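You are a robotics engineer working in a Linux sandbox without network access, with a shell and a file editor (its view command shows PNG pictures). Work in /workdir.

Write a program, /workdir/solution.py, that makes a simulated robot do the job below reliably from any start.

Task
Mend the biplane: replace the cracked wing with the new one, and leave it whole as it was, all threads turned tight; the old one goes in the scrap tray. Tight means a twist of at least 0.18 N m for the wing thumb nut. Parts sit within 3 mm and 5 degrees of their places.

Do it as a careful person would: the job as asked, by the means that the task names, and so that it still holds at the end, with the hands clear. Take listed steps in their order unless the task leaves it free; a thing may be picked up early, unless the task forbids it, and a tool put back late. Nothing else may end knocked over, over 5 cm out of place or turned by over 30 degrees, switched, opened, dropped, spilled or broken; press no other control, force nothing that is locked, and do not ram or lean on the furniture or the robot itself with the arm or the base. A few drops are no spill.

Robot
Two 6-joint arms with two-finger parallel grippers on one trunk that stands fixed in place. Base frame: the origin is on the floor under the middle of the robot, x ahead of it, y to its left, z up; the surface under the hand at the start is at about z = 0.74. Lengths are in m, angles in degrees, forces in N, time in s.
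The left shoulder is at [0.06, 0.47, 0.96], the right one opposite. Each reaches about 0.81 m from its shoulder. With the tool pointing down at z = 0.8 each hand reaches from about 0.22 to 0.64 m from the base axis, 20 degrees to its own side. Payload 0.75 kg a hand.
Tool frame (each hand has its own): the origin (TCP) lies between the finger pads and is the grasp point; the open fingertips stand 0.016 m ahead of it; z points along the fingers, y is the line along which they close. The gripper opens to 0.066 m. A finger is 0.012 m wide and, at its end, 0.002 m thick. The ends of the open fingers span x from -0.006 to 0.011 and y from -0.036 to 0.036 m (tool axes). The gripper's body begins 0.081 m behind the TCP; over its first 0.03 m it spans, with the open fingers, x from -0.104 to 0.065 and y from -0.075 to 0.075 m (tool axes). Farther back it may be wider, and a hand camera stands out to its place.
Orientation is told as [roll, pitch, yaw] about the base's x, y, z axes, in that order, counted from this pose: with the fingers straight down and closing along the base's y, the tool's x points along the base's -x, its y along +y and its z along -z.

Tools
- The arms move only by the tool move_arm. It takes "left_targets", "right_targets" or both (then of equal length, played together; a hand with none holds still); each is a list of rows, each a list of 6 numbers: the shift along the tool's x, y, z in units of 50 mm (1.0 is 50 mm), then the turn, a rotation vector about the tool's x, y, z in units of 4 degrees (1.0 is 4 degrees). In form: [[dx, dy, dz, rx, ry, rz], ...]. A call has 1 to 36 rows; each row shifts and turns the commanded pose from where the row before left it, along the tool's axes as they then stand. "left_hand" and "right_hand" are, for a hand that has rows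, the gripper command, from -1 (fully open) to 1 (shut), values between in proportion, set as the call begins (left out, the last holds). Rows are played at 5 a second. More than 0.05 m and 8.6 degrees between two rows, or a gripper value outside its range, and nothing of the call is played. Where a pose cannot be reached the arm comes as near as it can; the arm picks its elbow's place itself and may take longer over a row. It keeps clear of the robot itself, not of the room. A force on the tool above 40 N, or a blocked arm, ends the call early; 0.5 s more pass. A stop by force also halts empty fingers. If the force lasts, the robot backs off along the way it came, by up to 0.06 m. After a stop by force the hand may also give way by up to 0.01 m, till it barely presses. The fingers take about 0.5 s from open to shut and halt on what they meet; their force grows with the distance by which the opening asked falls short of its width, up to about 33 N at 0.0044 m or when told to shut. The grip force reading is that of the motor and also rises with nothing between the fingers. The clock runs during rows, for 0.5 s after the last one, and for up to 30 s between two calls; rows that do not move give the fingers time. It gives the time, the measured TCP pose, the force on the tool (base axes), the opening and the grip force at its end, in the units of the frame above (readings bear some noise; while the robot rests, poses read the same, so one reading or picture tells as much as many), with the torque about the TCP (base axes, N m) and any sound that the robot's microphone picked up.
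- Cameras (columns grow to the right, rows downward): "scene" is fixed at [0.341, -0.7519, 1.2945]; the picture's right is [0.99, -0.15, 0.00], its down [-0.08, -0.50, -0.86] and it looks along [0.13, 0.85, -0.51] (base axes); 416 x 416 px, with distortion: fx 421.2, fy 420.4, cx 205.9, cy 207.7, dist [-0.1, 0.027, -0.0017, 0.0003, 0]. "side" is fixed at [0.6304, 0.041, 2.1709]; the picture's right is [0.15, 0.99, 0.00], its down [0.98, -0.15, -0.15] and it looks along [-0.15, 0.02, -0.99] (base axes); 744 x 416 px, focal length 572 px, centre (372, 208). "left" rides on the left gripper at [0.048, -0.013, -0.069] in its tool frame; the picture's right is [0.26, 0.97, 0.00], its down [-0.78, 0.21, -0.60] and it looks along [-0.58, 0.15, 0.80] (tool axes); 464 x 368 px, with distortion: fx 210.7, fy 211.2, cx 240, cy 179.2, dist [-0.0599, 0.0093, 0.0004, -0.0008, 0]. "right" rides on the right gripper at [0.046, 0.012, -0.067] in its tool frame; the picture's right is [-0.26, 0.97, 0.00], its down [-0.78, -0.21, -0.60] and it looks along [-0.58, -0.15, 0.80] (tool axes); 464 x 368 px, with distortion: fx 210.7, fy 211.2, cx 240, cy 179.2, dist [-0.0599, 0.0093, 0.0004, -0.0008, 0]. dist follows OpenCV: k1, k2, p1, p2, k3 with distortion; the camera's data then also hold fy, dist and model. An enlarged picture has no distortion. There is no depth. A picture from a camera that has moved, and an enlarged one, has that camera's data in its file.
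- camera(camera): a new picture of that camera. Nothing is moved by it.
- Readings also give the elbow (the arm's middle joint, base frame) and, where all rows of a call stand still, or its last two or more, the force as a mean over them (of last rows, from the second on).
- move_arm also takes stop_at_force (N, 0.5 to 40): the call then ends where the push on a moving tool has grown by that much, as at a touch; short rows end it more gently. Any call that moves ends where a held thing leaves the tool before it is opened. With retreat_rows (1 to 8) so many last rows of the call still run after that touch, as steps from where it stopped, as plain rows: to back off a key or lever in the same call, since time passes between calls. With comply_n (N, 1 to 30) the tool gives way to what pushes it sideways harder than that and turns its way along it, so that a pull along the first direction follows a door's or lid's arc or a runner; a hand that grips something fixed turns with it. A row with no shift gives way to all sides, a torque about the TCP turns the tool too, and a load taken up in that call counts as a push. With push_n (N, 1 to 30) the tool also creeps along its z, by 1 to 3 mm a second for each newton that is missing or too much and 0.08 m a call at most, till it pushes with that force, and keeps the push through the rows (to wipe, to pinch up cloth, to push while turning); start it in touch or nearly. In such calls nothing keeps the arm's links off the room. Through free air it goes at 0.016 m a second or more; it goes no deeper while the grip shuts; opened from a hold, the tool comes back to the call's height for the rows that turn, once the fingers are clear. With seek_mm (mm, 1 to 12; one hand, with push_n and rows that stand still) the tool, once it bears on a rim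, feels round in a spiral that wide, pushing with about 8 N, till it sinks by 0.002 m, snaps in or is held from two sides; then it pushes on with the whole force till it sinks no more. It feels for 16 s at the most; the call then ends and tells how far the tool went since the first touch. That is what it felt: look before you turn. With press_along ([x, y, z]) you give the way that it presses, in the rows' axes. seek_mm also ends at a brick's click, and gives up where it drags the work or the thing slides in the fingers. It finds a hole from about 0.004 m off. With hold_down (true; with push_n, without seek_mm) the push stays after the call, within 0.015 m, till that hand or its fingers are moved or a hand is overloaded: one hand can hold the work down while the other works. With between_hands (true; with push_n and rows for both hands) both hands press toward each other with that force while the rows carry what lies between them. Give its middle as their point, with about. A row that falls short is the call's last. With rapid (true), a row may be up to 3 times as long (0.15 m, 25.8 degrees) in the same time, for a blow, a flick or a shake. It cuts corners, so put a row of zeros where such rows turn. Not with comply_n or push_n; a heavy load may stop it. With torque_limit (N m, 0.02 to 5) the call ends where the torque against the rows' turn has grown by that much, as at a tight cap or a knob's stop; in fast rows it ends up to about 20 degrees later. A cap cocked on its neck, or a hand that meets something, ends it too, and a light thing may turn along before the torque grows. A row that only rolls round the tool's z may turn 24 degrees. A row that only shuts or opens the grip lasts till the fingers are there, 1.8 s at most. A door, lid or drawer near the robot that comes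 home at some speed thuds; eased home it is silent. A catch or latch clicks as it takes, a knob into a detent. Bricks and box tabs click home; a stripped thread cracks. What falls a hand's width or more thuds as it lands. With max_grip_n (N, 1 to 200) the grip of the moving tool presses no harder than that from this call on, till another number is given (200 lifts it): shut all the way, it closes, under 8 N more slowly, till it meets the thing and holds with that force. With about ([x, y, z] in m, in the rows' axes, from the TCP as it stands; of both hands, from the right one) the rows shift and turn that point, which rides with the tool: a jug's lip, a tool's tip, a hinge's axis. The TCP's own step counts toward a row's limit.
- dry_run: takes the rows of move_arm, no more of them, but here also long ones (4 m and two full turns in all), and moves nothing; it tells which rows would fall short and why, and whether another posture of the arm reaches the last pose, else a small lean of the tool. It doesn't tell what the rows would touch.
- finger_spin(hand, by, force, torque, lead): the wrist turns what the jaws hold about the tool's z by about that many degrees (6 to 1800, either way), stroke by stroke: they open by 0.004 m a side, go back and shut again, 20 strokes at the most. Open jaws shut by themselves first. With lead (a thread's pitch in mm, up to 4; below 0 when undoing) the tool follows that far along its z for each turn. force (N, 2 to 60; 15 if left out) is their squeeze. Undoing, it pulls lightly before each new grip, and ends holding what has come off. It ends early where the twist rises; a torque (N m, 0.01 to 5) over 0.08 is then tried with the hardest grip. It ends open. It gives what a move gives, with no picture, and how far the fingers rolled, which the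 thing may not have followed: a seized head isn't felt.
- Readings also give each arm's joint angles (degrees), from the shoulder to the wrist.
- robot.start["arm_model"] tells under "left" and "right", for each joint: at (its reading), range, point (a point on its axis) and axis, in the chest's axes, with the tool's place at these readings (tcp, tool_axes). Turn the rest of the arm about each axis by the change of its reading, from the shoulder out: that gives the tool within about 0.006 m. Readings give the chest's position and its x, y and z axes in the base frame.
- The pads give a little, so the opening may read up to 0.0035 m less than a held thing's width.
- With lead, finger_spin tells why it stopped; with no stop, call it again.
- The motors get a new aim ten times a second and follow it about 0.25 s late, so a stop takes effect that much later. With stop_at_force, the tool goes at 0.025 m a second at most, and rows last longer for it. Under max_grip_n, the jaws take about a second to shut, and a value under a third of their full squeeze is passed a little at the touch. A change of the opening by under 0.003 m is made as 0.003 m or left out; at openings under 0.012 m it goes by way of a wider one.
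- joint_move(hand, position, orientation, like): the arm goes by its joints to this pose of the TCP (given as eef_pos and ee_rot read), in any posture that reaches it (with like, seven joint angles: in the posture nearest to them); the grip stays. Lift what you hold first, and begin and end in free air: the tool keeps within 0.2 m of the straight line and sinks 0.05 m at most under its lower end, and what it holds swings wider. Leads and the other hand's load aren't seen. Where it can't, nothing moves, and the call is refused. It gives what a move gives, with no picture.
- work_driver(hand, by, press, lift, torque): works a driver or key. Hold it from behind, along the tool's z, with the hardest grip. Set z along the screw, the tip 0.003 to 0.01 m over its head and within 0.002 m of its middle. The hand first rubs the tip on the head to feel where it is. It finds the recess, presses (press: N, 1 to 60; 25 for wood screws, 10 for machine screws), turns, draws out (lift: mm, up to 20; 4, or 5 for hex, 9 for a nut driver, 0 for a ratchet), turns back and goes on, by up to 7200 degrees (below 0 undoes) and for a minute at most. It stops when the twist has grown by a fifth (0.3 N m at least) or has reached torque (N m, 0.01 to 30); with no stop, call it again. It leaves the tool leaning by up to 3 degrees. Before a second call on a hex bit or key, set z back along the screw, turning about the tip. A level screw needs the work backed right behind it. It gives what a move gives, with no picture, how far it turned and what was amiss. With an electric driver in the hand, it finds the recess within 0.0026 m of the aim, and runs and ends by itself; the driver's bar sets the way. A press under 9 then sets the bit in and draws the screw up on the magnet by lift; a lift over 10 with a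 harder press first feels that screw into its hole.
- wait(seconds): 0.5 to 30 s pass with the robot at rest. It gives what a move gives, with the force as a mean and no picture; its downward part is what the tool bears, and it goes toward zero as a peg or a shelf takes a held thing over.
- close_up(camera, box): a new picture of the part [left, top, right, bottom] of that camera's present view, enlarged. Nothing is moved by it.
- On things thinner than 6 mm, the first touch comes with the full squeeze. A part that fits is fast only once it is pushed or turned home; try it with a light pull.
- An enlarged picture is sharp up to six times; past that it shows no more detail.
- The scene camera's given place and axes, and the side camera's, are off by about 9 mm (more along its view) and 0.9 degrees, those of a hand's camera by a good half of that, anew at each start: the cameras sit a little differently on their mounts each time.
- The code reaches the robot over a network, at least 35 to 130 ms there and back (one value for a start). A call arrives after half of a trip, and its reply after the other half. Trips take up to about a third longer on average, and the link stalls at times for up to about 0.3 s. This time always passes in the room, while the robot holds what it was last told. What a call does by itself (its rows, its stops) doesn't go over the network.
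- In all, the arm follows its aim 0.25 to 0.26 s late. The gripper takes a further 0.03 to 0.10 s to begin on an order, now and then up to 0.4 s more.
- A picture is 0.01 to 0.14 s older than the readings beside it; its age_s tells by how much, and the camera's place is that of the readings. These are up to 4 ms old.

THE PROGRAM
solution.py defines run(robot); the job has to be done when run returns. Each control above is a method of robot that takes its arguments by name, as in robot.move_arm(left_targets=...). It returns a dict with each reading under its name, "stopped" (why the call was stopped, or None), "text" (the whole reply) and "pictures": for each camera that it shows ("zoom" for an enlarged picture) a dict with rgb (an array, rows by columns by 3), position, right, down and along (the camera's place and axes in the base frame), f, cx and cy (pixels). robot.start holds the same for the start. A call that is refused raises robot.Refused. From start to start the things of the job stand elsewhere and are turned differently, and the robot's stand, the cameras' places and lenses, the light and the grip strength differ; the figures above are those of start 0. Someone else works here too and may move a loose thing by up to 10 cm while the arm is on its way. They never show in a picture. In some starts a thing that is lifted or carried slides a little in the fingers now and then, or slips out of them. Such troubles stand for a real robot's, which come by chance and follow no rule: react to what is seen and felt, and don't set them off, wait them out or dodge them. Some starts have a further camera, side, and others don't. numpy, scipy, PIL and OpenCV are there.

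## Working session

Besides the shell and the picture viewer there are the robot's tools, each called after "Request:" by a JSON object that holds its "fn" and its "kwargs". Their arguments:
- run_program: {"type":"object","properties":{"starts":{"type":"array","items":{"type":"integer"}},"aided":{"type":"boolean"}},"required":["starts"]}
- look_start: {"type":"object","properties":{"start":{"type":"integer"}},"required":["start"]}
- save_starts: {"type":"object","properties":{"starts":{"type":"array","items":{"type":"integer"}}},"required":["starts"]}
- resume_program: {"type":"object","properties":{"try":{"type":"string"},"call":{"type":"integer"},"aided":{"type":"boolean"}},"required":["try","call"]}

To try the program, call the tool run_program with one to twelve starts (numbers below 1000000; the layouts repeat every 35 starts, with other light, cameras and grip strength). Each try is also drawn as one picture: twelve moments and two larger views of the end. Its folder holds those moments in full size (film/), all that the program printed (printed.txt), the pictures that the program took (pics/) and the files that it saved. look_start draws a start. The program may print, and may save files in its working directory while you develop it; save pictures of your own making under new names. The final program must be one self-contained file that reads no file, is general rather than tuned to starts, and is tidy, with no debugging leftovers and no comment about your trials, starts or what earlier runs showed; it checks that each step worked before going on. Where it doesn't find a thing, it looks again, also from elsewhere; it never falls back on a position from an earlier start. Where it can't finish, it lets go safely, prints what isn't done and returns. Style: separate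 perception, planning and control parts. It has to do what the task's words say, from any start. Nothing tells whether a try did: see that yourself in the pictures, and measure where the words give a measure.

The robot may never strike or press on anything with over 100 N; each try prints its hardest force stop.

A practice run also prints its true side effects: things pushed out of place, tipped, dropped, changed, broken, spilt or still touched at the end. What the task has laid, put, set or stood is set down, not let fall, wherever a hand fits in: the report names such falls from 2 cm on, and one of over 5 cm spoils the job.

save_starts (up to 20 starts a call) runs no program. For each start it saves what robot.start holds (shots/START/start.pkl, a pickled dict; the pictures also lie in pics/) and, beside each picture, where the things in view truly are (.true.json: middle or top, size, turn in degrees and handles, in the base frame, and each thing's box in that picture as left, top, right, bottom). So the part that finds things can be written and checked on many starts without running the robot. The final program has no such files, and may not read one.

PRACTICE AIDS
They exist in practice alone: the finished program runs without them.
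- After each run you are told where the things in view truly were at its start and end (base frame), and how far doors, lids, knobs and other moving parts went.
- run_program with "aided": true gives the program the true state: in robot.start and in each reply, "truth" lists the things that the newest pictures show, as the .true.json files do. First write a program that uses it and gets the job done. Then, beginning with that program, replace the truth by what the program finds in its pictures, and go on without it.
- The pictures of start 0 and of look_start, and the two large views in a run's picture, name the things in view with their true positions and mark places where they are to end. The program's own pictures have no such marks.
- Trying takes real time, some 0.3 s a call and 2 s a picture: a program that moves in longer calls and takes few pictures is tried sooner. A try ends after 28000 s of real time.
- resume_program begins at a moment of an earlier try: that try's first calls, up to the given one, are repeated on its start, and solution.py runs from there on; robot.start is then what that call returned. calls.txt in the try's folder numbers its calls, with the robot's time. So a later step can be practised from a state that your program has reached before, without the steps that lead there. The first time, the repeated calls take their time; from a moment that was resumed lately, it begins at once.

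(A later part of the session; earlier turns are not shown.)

```bash
cd /workdir; cat src/k_regrasp.py src/p_salvage.py
```

```text
# =============================================================================
# Planning: how to grip a fallen part so that it can be set down more upright
# =============================================================================

PINCH_PLAY = 0.02
TILTS = np.array([(turn("y", lean) @ turn("x", side))[:3, :3] @ TOOL_DOWN
                  for lean in np.arange(-56, 45, 4) for side in np.arange(-60, 61, 7.5)])


def hand_outline(opening):
    """Points of the fingers at an opening, of the camera and of the gripper's body; and the room that each needs."""
    points = [(x, side * (opening / MM / 2 + y), 16 - back)
              for back in (0, 6, 12, 19, 26, 34, 42, 52, 64, 78) for side in (1, -1) for y in (0, 2.5 + 0.45 * back)
              for x in np.linspace(-2 - 0.36 * back, 8.5 + 0.2 * back, 2 + back // 12)]
    points = np.vstack([np.array(points) * MM, lattice((40, 68), (-35, 35), -54), lattice((-104, 65), (-75, 75), -81)])
    return points, 0.5 * MM + 0.07 * (FINGERTIP - points[:, 2])


def gaps_to(solids, points):
    """About how far each point is from the nearest of some convex solids."""
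    gaps = np.full(points.shape[:-1], 0.05)
    for solid in solids:
        near = ((points > solid.min(0) - 0.01) & (points < solid.max(0) + 0.01)).all(-1)
        faces = ConvexHull(solid).equations
        gaps[near] = np.minimum(gaps[near], (points[near] @ faces[:, :3].T + faces[:, 3]).max(-1, initial=-1.0))
    return gaps


def pinch_poses(point, direction):
    """The tool's poses in a part's frame that close the fingers on a point along a direction, and their depths."""
    across = np.cross(direction, np.eye(3)[np.argmin(np.abs(direction))])
    return [(pose(np.c_[across * side, np.multiply(direction, side), np.cross(across, direction)], np.array(point) * MM)
             @ turn("y", angle) @ shift(x=-3 * MM, z=depth - FINGERTIP), depth)
            for side in (1, -1) for angle in np.arange(0, 360, 5) for depth in np.array([1.5, 4, 8, 13]) * MM]


def falls(shape, ups):
    """How far a shape's middle sinks when it is let go on the table with these of its directions pointing up."""
    corners = np.vstack(shape.solids)
    middle = np.average([solid.mean(0) for solid in shape.solids], 0, [ConvexHull(solid).volume for solid in shape.solids])
    rests = np.vstack([apply(turn("z", yaw), shape.rests) for yaw in turns_of(shape)] + [(0, 0, -1)])
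    rests /= np.linalg.norm(rests, axis=1)[:, None]
    nearest = ((middle - corners) @ rests.T).max(0)[np.argmax(ups @ rests.T, -1)]
    return np.maximum((ups @ (middle - corners).T).max(-1) - nearest, 0.0)


def landing_costs(part, holds, width):
    """For each grasp and each of the tool's tilts, how far from upright and from rest the part touches the table.

    It is endless where the hand would touch first.
    """
    points, margins = hand_outline(width + PINCH_PLAY)
    ups = TILTS[:, 2] @ holds[:, :3, :3].swapaxes(1, 2)
    part_low = (ups @ np.vstack(part.shape.solids).T).min(-1) - np.einsum("ni,nki->nk", holds[:, :3, 3], ups)
    hand_low = (points @ TILTS[:, 2].T - margins[:, None]).min(0)
    upright = abs(ups[..., 2]) if part.shape.reversible else ups[..., 2]
    tilts = np.degrees(np.arccos(np.clip(upright, -1, 1))) + 0.08 * np.degrees(np.arccos(-TILTS[:, 2, 2]))
    return np.where(hand_low > part_low, tilts + 5 * falls(part.shape, ups) / MM, np.inf)


class Regrasp:
    """Chooses grasps that are clear of everything known, and poses in which to let go."""

    def __init__(self, room):
        self.room, self.world = room, room.world

    def solids(self, but=None):
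        return [apply(self.world.place(thing), solid) for thing in self.world.known if thing is not but for solid in thing.shape.solids]

    def clearances(self, hand, tools, opening, solids):
        """How much room to spare the hand has at each of these poses; below zero where it would touch something."""
        outline, margins = hand_outline(opening)
        points = outline @ tools[:, :3, :3].swapaxes(1, 2) + tools[:, None, :3, 3]
        to_tall_things = self.room.clearance(self.room.distances(hand, self.world.known), points) - CELL
        gaps = np.minimum((gaps_to(solids, points) - margins).min(1), to_tall_things)
        return np.where((points[..., 2] - margins).min(1) > TABLE, gaps, -1.0)

    def grasps(self, hand, part, place):
        """The grasps within reach of a part at this pose, the most promising first: pose in its frame, and width."""
        others, own = self.solids(), [apply(place, solid) for solid in part.shape.solids]
        middle, options = np.vstack(part.shape.solids).mean(0), []
        for point, direction, width in part.shape.pinches:
            holds, depths = map(np.array, zip(*pinch_poses(point, direction)))
            leans = np.degrees(np.arccos(np.clip(-(place @ holds)[:, 2, 2], -1, 1)))
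            holds, depths, leans, opening = holds[leans < 56], depths[leans < 56], leans[leans < 56], width * MM + PINCH_PLAY
            if len(holds):
                gaps = np.min([self.clearances(hand, place @ holds, opening, others + own),
                               self.clearances(hand, place @ holds @ shift(z=-0.025), opening, others),
                               self.clearances(hand, place @ holds @ shift(z=-0.06), OPEN, others)], 0)
                scores = (1500 * np.minimum(gaps, 5 * MM) + 1000 * np.minimum(depths, 8 * MM) - 0.1 * leans
                          - 150 * norm(np.array(point) * MM - middle) - landing_costs(part, holds, width * MM).min(1))
                options += [(score, hold, width * MM) for score, hold in zip(scores[gaps > 0], holds[gaps > 0]) if score > -np.inf]
        considered = []
        for score, hold, width in sorted(options, key=lambda option: -option[0])[:600]:
            way = at_height(place @ hold @ shift(z=-0.06), TRANSIT), place @ hold @ shift(z=-0.06), place @ hold
            is_new = all(norm(difference(hold, other) * (10, 10, 10, 1, 1, 1)) > 0.15 for other in considered)
            if is_new and all(hand.reaches(tool, margin=1.5) for tool in way):
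                considered.append(hold)
                if hand.keeps_off_robot(way):
                    trace("regrasp", len(options), len(considered), round(score, 1), "width", width, "at", apply(hold, (0.003, 0, 0.016)) * 1000, "lean", round(tilt_of(place @ hold)))  #DEV
                    yield hold, width

    def landing(self, hand, near, pull):
        """The pose of the tool at which the held part touches a free spot, as nearly upright as may be."""
        part, hold = hand.load, inverse(hand.load_pose)
        costs = landing_costs(part, hold[None], hand.load_width)[0]
        for k in np.argsort(costs)[:12]:
            lying = pose(TILTS[k]) @ hand.load_pose
            lying = shift(z=TABLE - apply(lying, np.vstack(part.shape.solids))[:, 2].min()) @ lying
            spot = self.room.free_spot(hand, part, lying, hold, near, pull, ample=0.08) if costs[k] < np.inf else None
            if spot is not None:
                trace("landing", round(np.degrees(np.arccos(np.clip(spot[2, 2], -1, 1)))), "up", spot[2, :3], "cost", round(costs[k]), "lean", round(tilt_of(spot @ hold)))  #DEV
                return spot @ hold
        raise Setback(f"there is no room on the table for the {part.name}")


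# =============================================================================
# Control: finding a part that has fallen or been moved, and setting it upright
# =============================================================================

LEAST_MATCH, GOOD_MATCH = 0.55, 0.8


class Salvage:
    """Looks for a part from several sides, and turns it step by step till it lies ready for its usual grasp."""

    def __init__(self, handler):
        self.handler, self.kit, self.scout, self.room = handler, handler.kit, handler.scout, handler.room
        self.eyes, self.world, self.plans = handler.eyes, handler.world, Regrasp(handler.room)

    def loose_parts(self):
        return [thing for thing in self.world.known if thing in self.kit.parts and not thing.carrier]

    @staticmethod
    def enlarged(shot, point, size):
        """The view of a snapshot round a point, enlarged if what is there is small."""
        seen = apply(inverse(shot.camera()), point)
        half = (size + 0.06) * shot.view.focal[0] / norm(seen)
        middle = np.clip(shot.view.project(seen), half, (shot.view.width - half, shot.view.height - half))
        return Snapshot(shot.hand, np.r_[middle - half, middle + half]) if half < 120 else shot

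    def circle(self, hand, point, size=None):
        """Snapshots of a point from three sides: close ones of a thing of this size, or else wide ones.

        The known things are measured anew in them, and a part close by that shows in none has been knocked.
        """
        self.scout.clear_for(hand)
        shots, sighted = [], []
        for roll in (-110.0, 0.0, 110.0):
            heading = bearing(hand.outward(point)) + roll
            back, height = (0.11, max(TRANSIT, point[2] + 0.11)) if size else (0.06, LOOKOUT)
            goal = hand.within_reach(flat(*point[:2], height, heading) @ down(-back, 0, 0, 0))
            if self.plans.clearances(hand, goal[None], OPEN, [])[0] < 0.015:
                goal = at_height(goal, LOOKOUT)
            hand.travel(goal, goal[2, 3])
            shot = Snapshot(hand)
            sighted += [thing for thing in self.world.known if not thing.carrier and self.eyes.sight_any(shot, thing)]
            shots.append(self.enlarged(shot, point, size) if size else shot)
        for part in self.loose_parts():
            if part not in sighted and norm(self.world.place(part)[:2, 3] - point[:2]) < 0.13:
                raise Lost(part, self.world.place(part))
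        return shots

    def surveys(self, hands, near):
        yield self.circle(hands[0], near)
        for hand in hands:
            yield self.scout.tour(hand)

    def leads(self, part, hands, near):
        """Points at which a part may be: its last place, then what shows round it, then all over the table."""
        yield near
        for shots in self.surveys(hands, near):
            traces = Traces(part, self.world, shots)
            for guess in traces.guesses()[:3]:
                trace("candidate", apply(guess, traces.middle) * 1000, round(float(traces.match(guess)), 2))  #DEV
                if traces.match(guess) > LEAST_MATCH / 2:
                    yield apply(guess, traces.middle)

    def find(self, part, hands, near):
        """The traces of a part, its pose, and the close snapshots that show it."""
        tried, best_match, best = [], LEAST_MATCH, None
        for point in self.leads(part, hands, near):
            if any(norm(point - other) < 0.04 for other in tried):
                continue
            tried.append(point)
            hand = hands[0] if hands[0].radius(point) < 0.66 else self.scout.nearer_hand(shift(*point))
            shots = self.circle(hand, point, np.ptp(part.shape.patch) / 2)
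            traces = Traces(part, self.world, shots)
            for guess in traces.guesses()[:2]:
                place = traces.refine(guess)
                match = traces.match(place)
                report_guess(self, traces, place)  #DEV
                if match > best_match:
                    best_match, best = match, (traces, place, shots)
                if match > GOOD_MATCH:
                    return best
        if best is None:
            raise DeadEnd(f"the {part.name} is nowhere to be seen")
        return best

    def lies_ready(self, part, hands, place, shots):
        """Whether a part sits on the stud, or lies so that its usual grasp works; if so it is entered in the map."""
        if not self.eyes.enter_if_level(shots, part, place):
            return False
        tools = np.array([self.world.place(part) @ grasp(part, flip) for flip in turns_of(part.shape)])
        for hand in hands if part is self.kit.old_wing else hands[:1]:
            gaps = self.plans.clearances(hand, shift(z=2 * MM) @ tools, OPEN, self.plans.solids(but=part))
            gaps = [gap for gap, tool in zip(gaps, tools) if hand.reaches(shift(z=0.03) @ tool, margin=3.0)]
            if part.carrier or gaps and min(gaps) > 3 * MM:
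                return True
        self.world.forget(part)
        return False

    def take_up(self, hand, traces, place, hold, width):
        """Grip a part, following its traces on the way to it, and lift it; tells whether it lay as was thought."""
        self.scout.clear_for(hand)
        hand.travel(at_height(place @ hold @ shift(z=-0.06), TRANSIT), TRANSIT)
        for distance in (0.06, 0.025):
            hand.move(place @ hold @ shift(z=-distance))
            traces.add(Snapshot(hand), weight=0.15 / distance)
            hand.set_grip(width + PINCH_PLAY)
            before, place = place, traces.polish(place)
            place = traces.on_floor(place) @ turn("z", nearest_turn(before, place, traces.part.shape.symmetry))
            gap = self.plans.clearances(hand, (place @ hold)[None], width + PINCH_PLAY, self.plans.solids())[0]
            trace("polish", difference(place, before) * S6, round(float(traces.match(place)), 2), "gap", round(gap * 1000, 1))  #DEV
            if traces.match(place) < LEAST_MATCH / 2 or norm(difference(place, before)[:3]) > 0.012 or gap < -3 * MM:
                return False
        hand.ease(place @ hold, step=0.008)
        hand.servo(lambda: place @ hold, MM, twist=2.0, tries=5)
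        hand.grip(traces.part, place, width)
        trace("gripped", hand.reading("width"), hand.miss(place @ hold) * S6)  #DEV
        if not self.eyes.on_stud(place):
            hand.ease(hand.pose() @ shift(z=-0.03), step=0.008)
        hand.ease(hand.within_reach(at_height(hand.pose(), TRANSIT)), step=0.01)
        return True

    def set_down(self, hand, near, pull):
        """Set the held part on a free spot as nearly upright as may be; gives the place."""
        goal = self.plans.landing(hand, near, pull)
        hand.travel(shift(z=0.025) @ goal, TRANSIT)
        hand.ease(shift(z=-3 * MM) @ goal)
        trace("landed", hand.miss(goal) * S6, hand.reading("ft_force"))  #DEV
        place = hand.pose() @ hand.load_pose
        hand.let_go(hand.load_width + PINCH_PLAY)
        hand.ease(hand.within_reach(hand.pose() @ shift(z=-0.05)), step=0.008)
        hand.rise(TRANSIT)
        hand.set_grip(OPEN)
        return place

    def make_room(self, hand, traces, place):
        """Move a loose part away that is close to one that rests on the table; tells whether there was one."""
        part = traces.part
        if not traces.at_rest(place[None])[0] or traces.gaps(place[None])[0] > 4 * MM:
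            return False
        own, skin = [apply(place, solid) for solid in part.shape.solids], apply(place, part.shape.skin[:, :3])
        for other in self.loose_parts():
            there = self.world.place(other)
            tools = np.array([there @ grasp(other, flip) for flip in turns_of(other.shape)])
            distance = np.linalg.norm(skin[:, None, :2] - apply(there, other.shape.skin[::3, :3])[:, :2], axis=-1).min()
            if distance < 0.03 and hand.reaches(tools[0]) and self.plans.clearances(hand, shift(z=2 * MM) @ tools, OPEN, own).min() > 0:
                self.room.spots[part] = place
                self.handler.pick(hand, other)
                self.handler.taken_from[other] = None
                self.handler.park(hand)
                del self.room.spots[part]
                return True
        return False

    def turn_up(self, hands, traces, place, failures):
        """Move a part to a free spot, within reach of the first hand and more upright; gives its new place."""
        for hand in hands:
            for hold, width in list(islice(self.plans.grasps(hand, traces.part, place), 1 + failures))[-1:]:
                if not self.take_up(hand, traces, place, hold, width):
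                    self.back_off(hand)
                    return place
                stays = hand is hands[0] or traces.part is self.kit.old_wing
                return self.set_down(hand, *((place[:3, 3], 0.02) if stays else (hands[0].arm.shoulder, 0.3)))
        raise Setback(f"the {traces.part.name} lies where the hands cannot get at it")

    def restore(self, part, hands, near):
        """Get a part back into the map, for the first of these hands to work with."""
        self.world.forget(part)
        part.carrier, failures = None, 0
        near = np.r_[near[:2], min(near[2], TABLE + 0.06)]
        for _ in range(8):
            traces, place, shots = self.find(part, hands, near)
            near = apply(place, traces.middle)
            if self.lies_ready(part, hands, place, shots):
                return
            if self.make_room(hands[0], traces, place):
                continue
            try:
                near = apply(self.turn_up(hands, traces, place, failures), traces.middle)
            except Setback as trouble:
                print(f"Setback: {trouble}.")
                trace("SETBACK", trouble)  #DEV
                failures += 1
                if isinstance(trouble, Dropped):
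                    near[:2] = trouble.last_place[:2, 3]
                for hand in hands:
                    self.back_off(hand)
            if failures == 4:
                break
        raise DeadEnd(f"the {part.name} cannot be set upright")

    def back_off(self, hand):
        if hand.load:
            self.set_down(hand, hand.pose()[:3, 3], 0.02)
        elif hand.pose()[2, 3] < TRANSIT - 0.01:
            hand.ease(hand.within_reach(hand.pose() @ shift(z=-0.04)), step=0.008)
            hand.rise(TRANSIT)
        if hand.reading("width") < OPEN - 3 * MM:
            hand.set_grip(OPEN)
```

```bash
cd /workdir; cat src/h_arm.py src/i_hand.py
```

```text
# =============================================================================
# Control: kinematics and motion of one hand
# =============================================================================

JOINTS = [0, 1, 3, 4, 5, 6]
STRAIGHT_ELBOW = np.radians(14.0)


class Kinematics:
    """Forward and inverse kinematics of one arm, from the model that the robot gives."""

    def __init__(self, start, side):
        model = start["arm_model"][side]
        chest = pose(orthonormal(np.array(start["chest axes"], float).T), start["chest position"])
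        self.at = np.radians(model["at"])[JOINTS]
        self.limits = np.radians(model["range"])[JOINTS]
        self.points = apply(chest, np.array(model["point"])[JOINTS])
        axes = np.array(model["axis"])[JOINTS] @ chest[:3, :3].T
        self.axes = axes / np.linalg.norm(axes, axis=1)[:, None]
        self.tool = chest @ pose(orthonormal(np.array(model["tool_axes"]).T), model["tcp"])
        self.shoulder = self.points[1]
        self.roll_sign = np.sign(self.axes[5] @ self.tool[:3, 2])
        self.hand_length = norm(self.tool[:3, 3] - self.points[4])

    def forward(self, joints, with_jacobian=False):
        chain, axes, points = np.eye(4), [], []
        for axis, point, angle in zip(self.axes, self.points, joints - self.at):
            axes.append(chain[:3, :3] @ axis)
            points.append(apply(chain, point))
            rotation = cv2.Rodrigues(axis * angle)[0]
            chain = chain @ pose(rotation, point - rotation @ point)
        tool = chain @ self.tool
        if not with_jacobian:
            return tool
        return tool, np.vstack([np.cross(axes, tool[:3, 3] - np.array(points)).T, np.transpose(axes)])

    def inverse(self, goal, seed):
        joints = np.array(seed, float)
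        for _ in range(40):
            tool, jacobian = self.forward(joints, True)
            error = difference(goal, tool)
            if abs(error).max() < 2e-6:
                break
            step = np.linalg.solve(jacobian.T @ jacobian + 1e-6 * np.eye(6), jacobian.T @ error)
            joints += step * min(1.0, 0.4 / abs(step).max())
            joints[2] = max(joints[2], STRAIGHT_ELBOW)
        return joints

    def posture(self, goal):
        """The elbow-up joint angles for a pose, with the wrist bent its usual way."""
        wrist = goal[:3, 3] - self.hand_length * goal[:3, 2] - self.shoulder
        base = np.arctan2(wrist[1], wrist[0]) * np.sign(self.axes[0, 2])
        seed = np.r_[base, np.radians([25.0, 80.0, 0.0, 75.0, 0.0])]
        tool = self.forward(seed)
        seed[5] = np.radians(yaw_of(inverse(tool) @ goal)) * self.roll_sign
        joints = self.inverse(goal, seed)
        joints[3:] = wrap(joints[3:], 2 * np.pi)
        if joints[4] < 0:
            joints[3:] = wrap(joints[3:] * (1, -1, 1) + (np.pi, 0, np.pi), 2 * np.pi)
        return self.inverse(goal, joints)

    def allows(self, joints, margin=0.0):
        slack = np.radians(1.0 + margin)
        inside = (joints > self.limits[:, 0] + slack).all() and (joints < self.limits[:, 1] - slack).all()
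        return bool(inside and joints[2] > STRAIGHT_ELBOW + 4 * slack)


class Setback(Exception):
    """A step did not work."""


class Lost(Setback):
    """A thing is not where it was last seen."""

    def __init__(self, thing, last_place, why="is not where it was last seen"):
        super().__init__(f"the {thing.name} {why}")
        self.thing, self.last_place = thing, last_place


class Dropped(Lost):
    """A part has left the fingers, and it is not known how it lies."""

    def __init__(self, part, last_place, why="slipped out of the fingers"):
        super().__init__(part, last_place, why)


class DeadEnd(Setback):
    """A search or a remedy has failed in spite of many tries."""


class Link:
    """The connection to the robot; keeps the newest readings."""

    def __init__(self, robot):
        self.robot, self.start, self.readings = robot, robot.start, robot.start

    def call(self, name, **arguments):
        try:
            reply = getattr(self.robot, name)(**arguments)
        except self.robot.Refused as refusal:
            raise Setback(f"the robot refused {name}: {refusal}")
        if "left_eef_pos" in reply:
            self.readings = reply
        return reply

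    def picture(self, camera, box=None):
        if box is None:
            return View(self.call("camera", camera=camera)["pictures"][camera])
        return View(self.call("close_up", camera=camera, box=[int(side) for side in box])["pictures"]["zoom"])


MOST_ROWS, ROW_SHIFT, ROW_TURN = 36, 0.049, np.radians(8.5)
ROW_UNITS = np.array([0.05] * 3 + [np.radians(4.0)] * 3)
STILL = np.zeros(6)
OPEN = 0.066
HOVER = 5.5 * MM

# How far each joint trails its aim: by friction when it turns, and under the arm's weight.
FRICTION = np.radians([0.1, 0.8, 0.43, 0.13, 0.17, 0.16])
SAG_SHOULDER, SAG_ELBOW = np.radians([-0.76, -0.62, -0.27]), np.radians([0.0, -0.48, 0.0])
JOINT_STIFFNESS, WRIST_STIFFNESS = 220.0, 0.175  # N m a radian, N m a degree
TAP = np.array([0.0025, 0.0025, 0.006])


class Hand:
    """Moves one tool to true poses, through the errors of its readings and the friction of its joints."""

    def __init__(self, link, world, side):
        self.link, self.world, self.side = link, world, side
        self.arm = Kinematics(link.start, side)
        self.sign = np.sign(self.arm.shoulder[1])
        self.load, self.load_pose, self.load_width = None, None, 0.0
        self._joints = (None, None)
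        self.aim = self.command(self.joints())
        view = View(link.start["pictures"][side])
        self.mount = find_mount(view, self.reading("width"), inverse(self.read_pose()) @ view.given)

    def reading(self, name):
        return self.link.readings[f"{self.side}_{name}"]

    def read_pose(self):
        rotation = Rotation.from_euler("xyz", self.reading("ee_rot"), degrees=True).as_matrix()
        return pose(rotation @ TOOL_DOWN, self.reading("eef_pos"))

    def joints(self):
        if self._joints[0] is not self.link.readings:
            seed = np.radians(self.reading("joint angles"))[JOINTS]
            self._joints = (self.link.readings, self.arm.inverse(self.read_pose(), seed))
        return self._joints[1]

    def pose(self, errors=None, joints=None):
        """Where the tool truly is, as far as is known."""
        errors = self.world.arm_errors(self.side) if errors is None else errors
        joints = self.joints() if joints is None else joints
        return self.arm.forward(joints + errors[:6]) @ from_vector(errors[6:])

    def wrist_roll(self, goal=None):
        """How far the wrist is rolled about the tool's z, now or at a pose."""
        joints = self.joints() if goal is None else self.joints_for(goal)
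        return float(np.degrees(joints[5]) * self.arm.roll_sign)

    def miss(self, goal):
        return difference(goal, self.pose())

    def joints_for(self, goal):
        """The joint readings at which the tool truly has this pose."""
        errors = self.world.arm_errors(self.side)
        return self.arm.posture(goal @ inverse(from_vector(errors[6:]))) - errors[:6]

    def reaches(self, goal, margin=0.0):
        joints = self.joints_for(goal)
        return norm(difference(goal, self.pose(joints=joints))) < 1e-3 and self.arm.allows(joints, margin)

    def keeps_off_robot(self, goals):
        """Whether the arm keeps clear of the robot itself on its way through these poses."""
        postures = list(np.linspace(self.joints(), self.joints_for(goals[0]), 10)) + [self.joints_for(goal) for goal in goals[1:]]
        aims = [self.aim] + [self.command(joints) for joints in postures]
        rows = [(to_vector(inverse(a) @ b) / ROW_UNITS).tolist() for a, b in zip(aims, aims[1:])]
        return "would meet" not in self.link.call("dry_run", **{f"{self.side}_targets": rows})["text"]

    def radius(self, point):
        return norm((point - self.arm.shoulder)[:2])

    def outward(self, point):
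        """The level direction from the shoulder to a point."""
        return turn("z", bearing(point - self.arm.shoulder))[:3, 0]

    def aside(self, distance):
        """The sideways shift of the tool after which its camera sees past a load to what was under it."""
        return shift(y=-distance * np.sign(self.mount[1, 3]))

    def within_reach(self, goal):
        """The pose, drawn toward the shoulder as far as it takes to reach it."""
        for distance in np.arange(0.0, 0.3, 0.01):
            nearer = shift(*-distance * self.outward(goal[:3, 3])) @ goal
            if self.reaches(nearer, margin=0.5):
                return nearer
        return goal

    def follow(self, aims):
        """Take the aim through these poses; tells whether it got to the last."""
        rows, last = [], self.aim
        for aim in aims:
            start, step = last, to_vector(inverse(last) @ aim)
            parts = int(max(norm(step[:3]) / ROW_SHIFT, norm(step[3:]) / ROW_TURN)) + 1
            for k in range(1, parts + 1):
                following = start @ from_vector(step * k / parts)
                rows.append(to_vector(inverse(last) @ following))
                last = following
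        return self.play(rows)

    def play(self, rows, **options):
        """Play rows of shifts and rotation vectors; tells whether they ran to their end."""
        for first in range(0, len(rows), MOST_ROWS):
            batch = np.array(rows[first:first + MOST_ROWS])
            reply = self.link.call("move_arm", **{f"{self.side}_targets": (batch / ROW_UNITS).tolist()}, **options)
            for row in batch:
                self.aim = self.aim @ from_vector(row)
            cut_short = bool(reply["stopped"]) or "out of reach" in reply["text"]
            if cut_short:
                trace("CUT", extra(reply))  #DEV
                self.aim = self.command(self.joints()) @ turn("z", self.twist() / WRIST_STIFFNESS * bool(self.load))
            if self.load and self.reading("width") < max(self.load_width - 8 * MM, 1.5 * MM):
                part, self.load = self.load, None
                raise Dropped(part, self.pose() @ self.load_pose)
            if cut_short:
                return False
        return True

    def command(self, joints, directions=0.0):
        """The aim that brings the joints to these angles when they turn in these directions."""
        levers = np.sin(np.cumsum(joints[[1, 2, 4]]))
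        sag = np.array([0, SAG_SHOULDER @ levers, SAG_ELBOW @ levers, 0, 0, 0])
        return self.arm.forward(joints + sag + FRICTION * directions)

    def correct_aim(self, shortfall):
        """The arm's own aim wanders from the sum of the rows; take it to lag by these joint angles."""
        self.aim = self.arm.forward(self.arm.inverse(self.aim, self.joints()) - shortfall)

    def path(self, target, step):
        """Joint angles along a straight line of the tool."""
        start = self.joints()
        ends = [self.arm.forward(joints)[:3, 3] for joints in (start, target)]
        turns = [self.arm.forward(start + (target - start) * t) for t in np.linspace(0, 1, 5)]
        angle = sum(norm(difference(a, b)[3:]) for a, b in zip(turns, turns[1:]))
        count = int(max(norm(ends[1] - ends[0]) / step, angle / np.radians(7.5))) + 1
        path = []
        for t in np.arange(count + 1) / count:
            blend = start + (target - start) * t
            path.append(self.arm.inverse(pose(self.arm.forward(blend)[:3, :3], ends[0] * (1 - t) + ends[1] * t), blend))
        return path

    def glide(self, goal, step, learning):
        """Go straight to a pose, putting this share of what it misses down to the aim; tells whether it got near."""
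        if not self.reaches(goal):
            raise Setback(f"the {self.side} hand does not reach {goal[:3, 3].round(3)}")
        path = self.path(self.joints_for(goal), step)
        directions = [np.clip((b - a) * (len(path) - 1) / np.radians(0.15), -1, 1) for a, b in zip(path, path[1:])]
        aims = [self.command(joints, way) for joints, way in zip(path[1:], directions)]
        arrived = self.follow(aims + [aims[-1], self.command(path[-1])]) and norm(self.miss(goal)[:3]) < 0.02
        trace("move", self.side, goal[:3, 3] * 1000, self.miss(goal) * S6, self.reading("ft_force"))  #DEV
        if arrived:
            self.correct_aim(learning * abs(directions[-1]) * np.clip(path[-1] - self.joints(), -0.03, 0.03))
        return arrived

    def move(self, goal, step=0.03, learning=0.3):
        """Go to a pose through free air."""
        if not self.glide(goal, step, learning):
            raise Setback(f"the {self.side} hand was held up on its way")

    def ease(self, goal, step=0.005):
        """Go slowly toward a pose, as far as what the tool or its load meets will let it."""
        self.glide(goal, step, learning=0.0)

    def rise(self, height):
        if self.pose()[2, 3] < height - 0.01:
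            self.move(self.within_reach(at_height(self.pose(), height)))

    def travel(self, goal, height):
        """Go to a pose, or as near as the arm reaches, by way of this height unless it is close by."""
        way = self.miss(goal)
        if norm(way[:2]) + 0.1 * norm(way[3:]) > 0.025:
            self.rise(height)
            if goal[2, 3] < height - 0.01:
                self.move(self.within_reach(at_height(goal, height)), step=0.045)
        self.move(self.within_reach(goal))

    def servo(self, goal, tolerance, rise=MM, twist=1.0, tries=12, point=(0.0, 0.0, 0.0)):
        """Tap the arm through its joints' friction till this point of the tool is where it belongs.

        The tool's pose comes from the function `goal`. Tells whether it got there.
        """
        axes = turn("z", bearing(self.pose()[:3, 3] - self.arm.shoulder))[:3, :3]
        limits = np.array([tolerance, tolerance, rise])
        strength, before, moves = np.ones(3), None, 0
        for count in range(tries + 3):
            error = (apply(goal(), point) - apply(self.pose(), point)) @ axes
            twisted = moves < 3 and abs(self.miss(goal())[3:]).max() > np.radians(twist)
            off = abs(error) > limits
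            far = (abs(error) > limits + 2 * MM).any()
            if count >= tries + 2 * far or not (off.any() or twisted):
                break
            if twisted or far:
                self.move(goal(), learning=0.5)
                before, moves = None, moves + 1
                continue
            if before is not None:
                progress = np.where(abs(before) > limits, 1 - error / (before + 1e-9), 1.0)
                strength *= np.where(progress < 0.3, 1.25, np.where(progress > 1.5, 0.75, 1.0))
                self.aim = shift(*(axes @ (-0.3 * error * (progress < 0.3)))) @ self.aim
            tap = off * np.sign(error) * np.minimum((TAP + 0.5 * abs(error)) * strength, 3 * TAP)
            centre = shift(*(axes @ (off * error))) @ self.command(self.joints())
            self.follow([shift(*(axes @ tap)) @ centre, centre])
            before = error
        trace("servo FAILED" if off.any() else "servo", count, moves, error * 1000, np.degrees(self.miss(goal())[3:]))  #DEV
        return not off.any()

    def before_dip(self, goal):
        """A pose, as near the present height as is safe, from which a dip ends at the goal."""
        depth = np.clip(self.pose()[2, 3] - goal[2, 3], HOVER - MM, HOVER + MM)
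        joints = self.joints_for(goal)
        joints[1] += depth / self.arm.forward(joints, True)[1][2, 1]
        return self.pose(joints=joints)

    def dip(self, depth):
        """Sink by the shoulder alone, which keeps the tool from straying sideways; it gives way to what it meets."""
        joints = self.joints()
        shoulder = np.eye(6)[1]
        angle = -depth / self.arm.forward(joints, True)[1][2, 1]
        aims = [self.command(joints + shoulder * angle * t, shoulder * np.sign(angle)) for t in (0.0, 0.25, 0.5, 0.75, 1.0, 1.0)]
        self.follow(aims)

    def press(self, joints, force):
        """Lean straight down with about this force, from the posture of these joint angles; the wrist keeps its roll."""
        per_newton = -self.arm.forward(joints, True)[1][2] * (0, 1, 1, 0, 0, 0) / JOINT_STIFFNESS
        end = self.arm.inverse(self.command(joints), joints) + force * per_newton
        for _ in range(2):
            start = self.arm.inverse(self.aim, self.joints())
            end[5] = start[5]
            self.follow([self.arm.forward(start + (end - start) * t) for t in (1 / 3, 2 / 3, 1)])
            lacking = force - self.push()
            if abs(lacking) < 4.5:
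                return
            trace("PRESS", force, self.push(), self.reading("ft_force"))  #DEV
            self.correct_aim(0.6 * lacking * per_newton)

    def push(self):
        """How hard the tool presses down, less the shoulder's friction, which also reads as an outward force."""
        force = np.array(self.reading("ft_force"))
        return force[2] - 0.3 * force @ self.outward(self.pose()[:3, 3])

    def roll(self, degrees, rate=23.5, **options):
        """Turn the tool about its own axis, by `rate` degrees a row; tells whether it turned all the way."""
        count = int(abs(degrees) / rate) + 1
        return self.play([[0, 0, 0, 0, 0, np.radians(degrees / count)]] * count, **options)

    def twist(self):
        """The torque with which the wrist rolls the tool, by its motor."""
        return -float(np.dot(self.reading("torque"), self.read_pose()[:3, 2]))

    def grip(self, part, place, width=None):
        """Shut the fingers on a part that has this pose."""
        self.load_width = width or part.width
        self.set_grip(0.0)
        if abs(self.reading("width") - self.load_width) > 4 * MM:
            self.set_grip(min(self.load_width + 0.024, OPEN))
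            raise Setback(f"the fingers did not close on the {part.name}")
        self.load, self.load_pose = part, inverse(self.pose()) @ place

    def let_go(self, width=OPEN):
        self.load = None
        self.set_grip(width)

    def set_grip(self, width):
        self.play([STILL], **{f"{self.side}_hand": float(np.clip(1 - 2 * width / OPEN, -1, 1))})
```

```bash
cd /workdir; cat src/q_job.py src/z_dev.py; cat tmp/r1.py; ls runs/043_start82 | head -40
```

```text
# =============================================================================
# The job
# =============================================================================

ATTEMPTS = 8


class Job:
    def __init__(self, robot):
        self.link, self.kit = Link(robot), Kit()
        self.world = Map(self.kit.things)
        self.hands = [Hand(self.link, self.world, side) for side in SIDES]
        self.eyes = Eyes(self.kit, self.world)
        self.scout = Scout(self.hands, self.eyes)
        self.room = Room(self.world)
        self.handler = Handler(self.kit, self.scout, self.room)
        self.nut_work, self.salvage = NutWork(self.handler), Salvage(self.handler)
        self.worker = self.helper = self.plane_home = None
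        self.missing = {}

    def steps(self):
        kit = self.kit
        return [("find the things", self.survey),
                ("bring the plane within reach", self.draw_plane_near),
                ("take off the thumb nut", self.take_off_nut),
                ("take off the upper wing", lambda: self.take_off(kit.upper_wing)),
                ("take off the cabin", lambda: self.take_off(kit.cabin)),
                ("put the cracked wing in the scrap tray", self.scrap_old_wing),
                ("put on the new wing", lambda: self.put_on(kit.new_wing)),
                ("put on the cabin", lambda: self.put_on(kit.cabin)),
                ("put on the upper wing", lambda: self.put_on(kit.upper_wing)),
                ("put on and tighten the thumb nut", self.put_on_nut),
                ("put the plane back in its place", self.return_plane)]

    def survey(self):
        kit, world = self.kit, self.world
        shots = [shot for hand in self.hands[::-1] for shot in self.scout.tour(hand)]
        for part in kit.mounted():
            world.put(part, np.eye(4), 0.3 * MM, 2.0)
            world.forget(part)
        for thing in (kit.new_wing, kit.plane):
            if not self.scout.search(thing, shots):
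                raise Setback(f"the {thing.name} is nowhere to be seen")
        world.known += kit.mounted()
        if not any(self.eyes.locate(shot, kit.tray) for shot in shots) and not self.scout.search(kit.tray, shots):
            raise Setback("the scrap tray is nowhere to be seen")
        self.helper = self.scout.nearer_hand(world.place(kit.tray))
        self.worker, = (hand for hand in self.hands if hand is not self.helper)
        for shot in shots:
            for thing in (kit.new_wing, kit.plane, kit.tray):
                self.eyes.sight_any(shot, thing)
        self.scout.confirm(self.helper, kit.tray)
        for hand in self.hands:
            self.room.heights[hand] = self.eyes.table_heights([shot for shot in shots if shot.hand is hand])

    def draw_plane_near(self):
        self.scout.confirm(self.worker, self.kit.plane)
        place = self.world.place(self.kit.plane)
        if self.plane_home is None:
            self.plane_home = place
        excess = self.worker.radius(place[:3, 3]) - EASY_REACH
        if excess > 0.008:
            self.nut_work.carry_plane(self.worker, shift(*-excess * self.worker.outward(place[:3, 3])) @ place)
            if self.worker.radius(self.world.place(self.kit.plane)[:3, 3]) > EASY_REACH + 0.012:
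                raise Setback("the plane did not come along")

    def plane_is_home(self):
        way = inverse(self.plane_home) @ self.world.place(self.kit.plane)
        return norm(apply(way, PLANE_MIDDLE) - PLANE_MIDDLE) < 0.035 and abs(yaw_of(way)) < 20

    def return_plane(self):
        self.scout.confirm(self.worker, self.kit.plane)
        if not self.plane_is_home():
            self.nut_work.carry_plane(self.worker, self.plane_home)
            if not self.plane_is_home():
                raise Setback("the plane did not come along")

    def take_off_nut(self):
        kit = self.kit
        for part in (kit.upper_wing, kit.cabin):
            self.room.reserve(self.worker, part, self.world.place(kit.plane)[:3, 3])
        if kit.nut.carrier:
            self.nut_work.undo(self.worker)
        self.take_off(kit.nut)

    def take_off(self, part):
        if self.worker.load is not part and not self.is_clear_of_plane(part):
            self.handler.pick(self.worker, part)
            self.handler.taken_from[part] = None
        if self.worker.load is part:
            self.handler.park(self.worker)

    def is_clear_of_plane(self, part):
        places = [self.world.place(thing)[:2, 3] for thing in (part, self.kit.plane)]
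        return norm(places[0] - places[1]) > 0.17

    def is_scrapped(self):
        wing, tray = self.kit.old_wing, self.kit.tray
        corners = apply(inverse(self.world.place(tray)) @ self.world.place(wing), wing.shape.solids[0])
        return wing in self.world.known and (abs(corners[:, :2]) < tray.shape.patch.max(0)).all()

    def scrap_old_wing(self):
        wing, tray, hand = self.kit.old_wing, self.kit.tray, self.helper
        if not self.is_scrapped():
            if not hand.load and not self.worker.load:
                at_hand = not wing.carrier and self.scout.nearer_hand(self.world.place(wing)) is hand
                self.handler.pick(hand if at_hand else self.worker, wing)
            if self.worker.load:
                hand_over(self.worker, hand, self.eyes)
            self.handler.taken_from[wing] = None
            self.scout.confirm(hand, tray)
            places = [at_height(self.world.place(tray), TRAY_FLOOR + wing.height) @ turn("z", yaw) for yaw in (0, 180)]
            best = self.room.best_tool(hand, [place @ inverse(hand.load_pose) for place in places], but=[tray])
            self.handler.put(hand, places[best], TRAY_FLOOR, within=tray)
        for thing in (tray, wing):
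            self.scout.confirm(hand, thing)
        if not self.is_scrapped():
            raise Setback("the cracked wing does not lie in the scrap tray")

    def put_on(self, part):
        if part.carrier:
            return
        if self.worker.load is not part:
            self.handler.pick(self.worker, part, self.handler.seats(part))
        self.handler.mount(self.worker)

    def put_on_nut(self):
        nut = self.kit.nut
        if not nut.carrier:
            if self.worker.load is not nut:
                self.handler.pick(self.worker, nut)
            self.nut_work.start_thread(self.worker)
        self.nut_work.tighten(self.worker)

    def recover(self, setback):
        """Get ready to try a step again: empty the hands if need be, and find what is missing."""
        if isinstance(setback, Dropped) and not setback.thing.carrier:
            self.world.put(setback.thing, setback.last_place)
            self.world.forget(setback.thing)
            self.missing[setback.thing] = setback.last_place
        elif type(setback) is Lost:
            self.missing[setback.thing.carrier or setback.thing] = setback.last_place
        for hand in self.hands:
            if type(setback) is not Lost or hand.load and (hand.load.carrier or setback.thing in self.kit.parts):
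                self.handler.unload(hand)
        for thing in sorted(self.missing, key=lambda thing: (thing in self.kit.parts, -thing.shape.patch.max())):
            last_place = self.missing[thing]
            if thing in self.kit.parts:
                self.salvage.restore(thing, (self.worker, self.helper), last_place[:3, 3])
            elif thing is self.kit.tray:
                self.scout.find(thing, last_place, self.helper)
            else:
                self.find_plane(last_place)
            report_found(self, thing)  #DEV
            del self.missing[thing]

    def find_plane(self, last_place):
        """Find the plane after someone else has moved it, and take that as its place."""
        before = self.world.place(self.kit.plane)
        self.scout.find(self.kit.plane, last_place, self.worker)
        if self.plane_home is not None:
            self.plane_home = self.world.place(self.kit.plane) @ inverse(before) @ self.plane_home

    def attempt(self, step):
        setbacks = []
        while len(setbacks) < ATTEMPTS and sum(isinstance(setback, DeadEnd) for setback in setbacks) < 2:
            try:
                if setbacks:
                    self.recover(setbacks[-1])
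                return step()
            except Setback as trouble:
                print(f"Setback: {trouble}.")
                trace("SETBACK", trouble, getattr(trouble, "last_place", np.eye(4))[:3, 3] * 1000)  #DEV
                setbacks.append(trouble)
        raise setbacks[-1]

    def withdraw(self):
        """Set down what the hands hold, and take them clear of the work."""
        for hand in self.hands:
            for _ in range(ATTEMPTS):
                try:
                    self.handler.unload(hand)
                    self.scout.rest(hand)
                    break
                except Setback as trouble:
                    print(f"Setback: {trouble}.")

    def run(self):
        steps = self.steps()
        for number, (name, step) in enumerate(steps):
            if skip(self, number, name): continue  #DEV
            try:
                self.attempt(step)
            except Setback:
                print("Not done: " + "; ".join(name for name, _ in steps[number:]) + ".")
                break
        self.withdraw()


import pickle, sys, time, io, zlib, base64
np.set_printoptions(precision=2, suppress=True, linewidth=200)
S6=np.array([1000,1000,1000,57.3,57.3,57.3])
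LOG = []; BASE=[0]; TRUTH = {}; FIRST=[0]; LAST=[99]; AIDED=[False]; BLOB=None
OUT = open('out.txt', 'w')
COUNT=[0];CAP=[99]
def trace(*a):
    print(len(LOG)+BASE[0], *a, file=OUT, flush=True)
    COUNT[0]+=a[0]=='SETBACK'
    if COUNT[0]>CAP[0] or CAP[0]<99 and len(LOG)>850: CAP[0]=99;raise RuntimeError('practice cap')
_call = Link.call
def _logged(self, name, **k):
    r = _call(self, name, **k)
    keep = dict(r) if name in('camera','close_up') else {a:b for a,b in r.items() if a!='pictures'}
    LOG.append((len(LOG) + 1+BASE[0], name, k, keep, {a: b for a, b in self.readings.items() if a != 'pictures'}))
    for t in r.get('truth') or []:
        if 'centre' in t: TRUTH[t['name']] = t
    x=extra(r) if name=='move_arm' else ''
    if any(w in x.lower() for w in('sound','heard','thud','click','crack')): trace('TEXT',x)
    return r
Link.call = _logged
NAMES={'biplane':'biplane fuselage','cabin':'red cabin block','thumb nut':'wing thumb nut'}
def truth(name):
    t = TRUTH[NAMES.get(name,name)]; return flat(t['centre'][0], t['centre'][1], t['foot_top_z'][1], t['yaw'])
def extra(r):
    return ' | '.join(l for l in r['text'].split('\n') if not l.startswith(('left_', 'right_', 'chest', 'time', 'left joints', 'right joints')))
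def tt(*names): trace('   truth',[(n,TRUTH[n]['centre'],TRUTH[n]['yaw'],TRUTH[n]['tilt']) for n in names or TRUTH if n in TRUTH])
def probe(hand,part,tag):
    if not AIDED[0]: return
    hand.link.picture(hand.side)
    t=TRUTH.get(NAMES.get(part.name,part.name));f=TRUTH.get('biplane fuselage')
    if t and f:
        F=flat(*f['centre'],f['yaw']);d=apply(inverse(F),t['centre'])*1000-(0,-33.6,0)
        trace('PROBE',tag,part.name,'off',d[:2].round(1),'z',t['foot_top_z'],'yaw',wrap(t['yaw']-f['yaw'],180),'tilt',t['tilt'],'plane',f['centre'],f['yaw'],f['tilt'])
class Dump(pickle.Pickler):
    def persistent_id(self,o):
        if isinstance(o,type) and globals().get(o.__name__) is o and o.__module__==Job.__module__: return o.__name__
        if o is self.robot: return 'robot'
        if isinstance(o,dict) and 'rgb' in o: return 'none'
class Load(pickle.Unpickler):
    def persistent_load(self,n): return self.robot if n=='robot' else None if n=='none' else globals()[n]
def skip(job,number,name):
    if number<FIRST[0] or number>LAST[0]: return True
    trace('=====',number,name,'t',job.link.readings['time'])
    save(job,number,number)
    return False
def report_found(job,thing):
    p=job.world.place(thing);t=TRUTH.get(NAMES.get(thing.name,thing.name),{})
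    trace('FOUND',thing.name,p[:3,3]*1000,round(yaw_of(p)),round(tilt_of(p)),'truth',[t.get(k) for k in('centre','yaw','tilt','foot_top_z')])
def report_guess(s,T,p):
    t=TRUTH.get(NAMES.get(T.part.name,T.part.name),{})
    trace('GUESS',T.part.name,'centre',(apply(p,(0,0,-T.part.height/2))*1000).round(),'yaw',round(yaw_of(p)),'tilt',round(np.degrees(np.arccos(np.clip(p[2,2],-1,1)))),'match',round(float(T.match(p)),2),'truth',[t.get(k) for k in('centre','yaw','tilt')])
    save(JOB[0],f'g{len(LOG)+BASE[0]}',99)
JOB=[None]
def save(job,tag,number):
    f=open(f'ck_{tag}.pkl','wb');pickle.dump((len(LOG)+BASE[0],number),f);d=Dump(f);d.robot=job.link.robot;d.dump((job,TRUTH));f.close()
def run(robot):
    AIDED[0]='truth' in robot.start
    for t in robot.start.get('truth', []):
        if 'centre' in t: TRUTH[t['name']] = t
    try:
        if BLOB:
            f=io.BytesIO(zlib.decompress(base64.b64decode(BLOB)));BASE[0],FIRST[0]=pickle.load(f);l=Load(f);l.robot=robot;job,T=l.load();job.link.readings=robot.start
            for k,v in T.items(): TRUTH.setdefault(k,v)
        else: job=Job(robot)
        JOB[0]=job
        if BLOB:
            for a,b in zip(job.kit.things,Kit().things): a.shape=b.shape;a.floors=getattr(b,'floors',None)
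            job.salvage=Salvage(job.handler)
            for h in job.hands: h.load_width=h.load.width if h.load else 0.0
        experiment(job)
    except Exception:
        import traceback; trace(traceback.format_exc()); print('EXC',traceback.format_exc().split('\n')[-2])
    finally: pickle.dump((robot.start, LOG), open('log.pkl', 'wb'))
import sys,time; sys.path.insert(0,'.')
from an import *
job,L,Tr=loadck('040*','g220')
for a,b in zip(job.kit.things,Kit().things): a.shape=b.shape
h=job.worker;k=job.kit
# load sight
h.load=k.upper_wing;h.load_pose=inverse(grasp(k.upper_wing));job.world.forget(k.upper_wing)
s=shot_at(job,L,231);t=time.time();print(job.eyes.sight_load(s),time.time()-t);h.load=None
R=Regrasp(job.room)
for part in (k.nut,):
    job.world.forget(part);T=Traces(part,job.world)
    for r in T.rests[1:]:
        for yaw in (0,70):
            p=flat(.40,.5,.8,yaw)@pose(r);p=shift(z=-T.gaps(p[None])[0])@p
            print('--',part.name,r[2].round(2),yaw);t=time.time()
            for hold,w in islice(R.grasps(h,part,p),1):
                h.load,h.load_pose,h.load_width=part,inverse(hold),w
                R.landing(h,p[:3,3],.02);h.load=None;print('   t',round(time.time()-t,1))
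calls.txt
ck_0.pkl
ck_1.pkl
ck_2.pkl
ck_3.pkl
ck_4.pkl
ck_g152.pkl
ck_g161.pkl
ck_g170.pkl
ck_g179.pkl
ck_g188.pkl
ck_g197.pkl
film
film.png
log.pkl
out.txt
pics
printed.txt
solution.py
```

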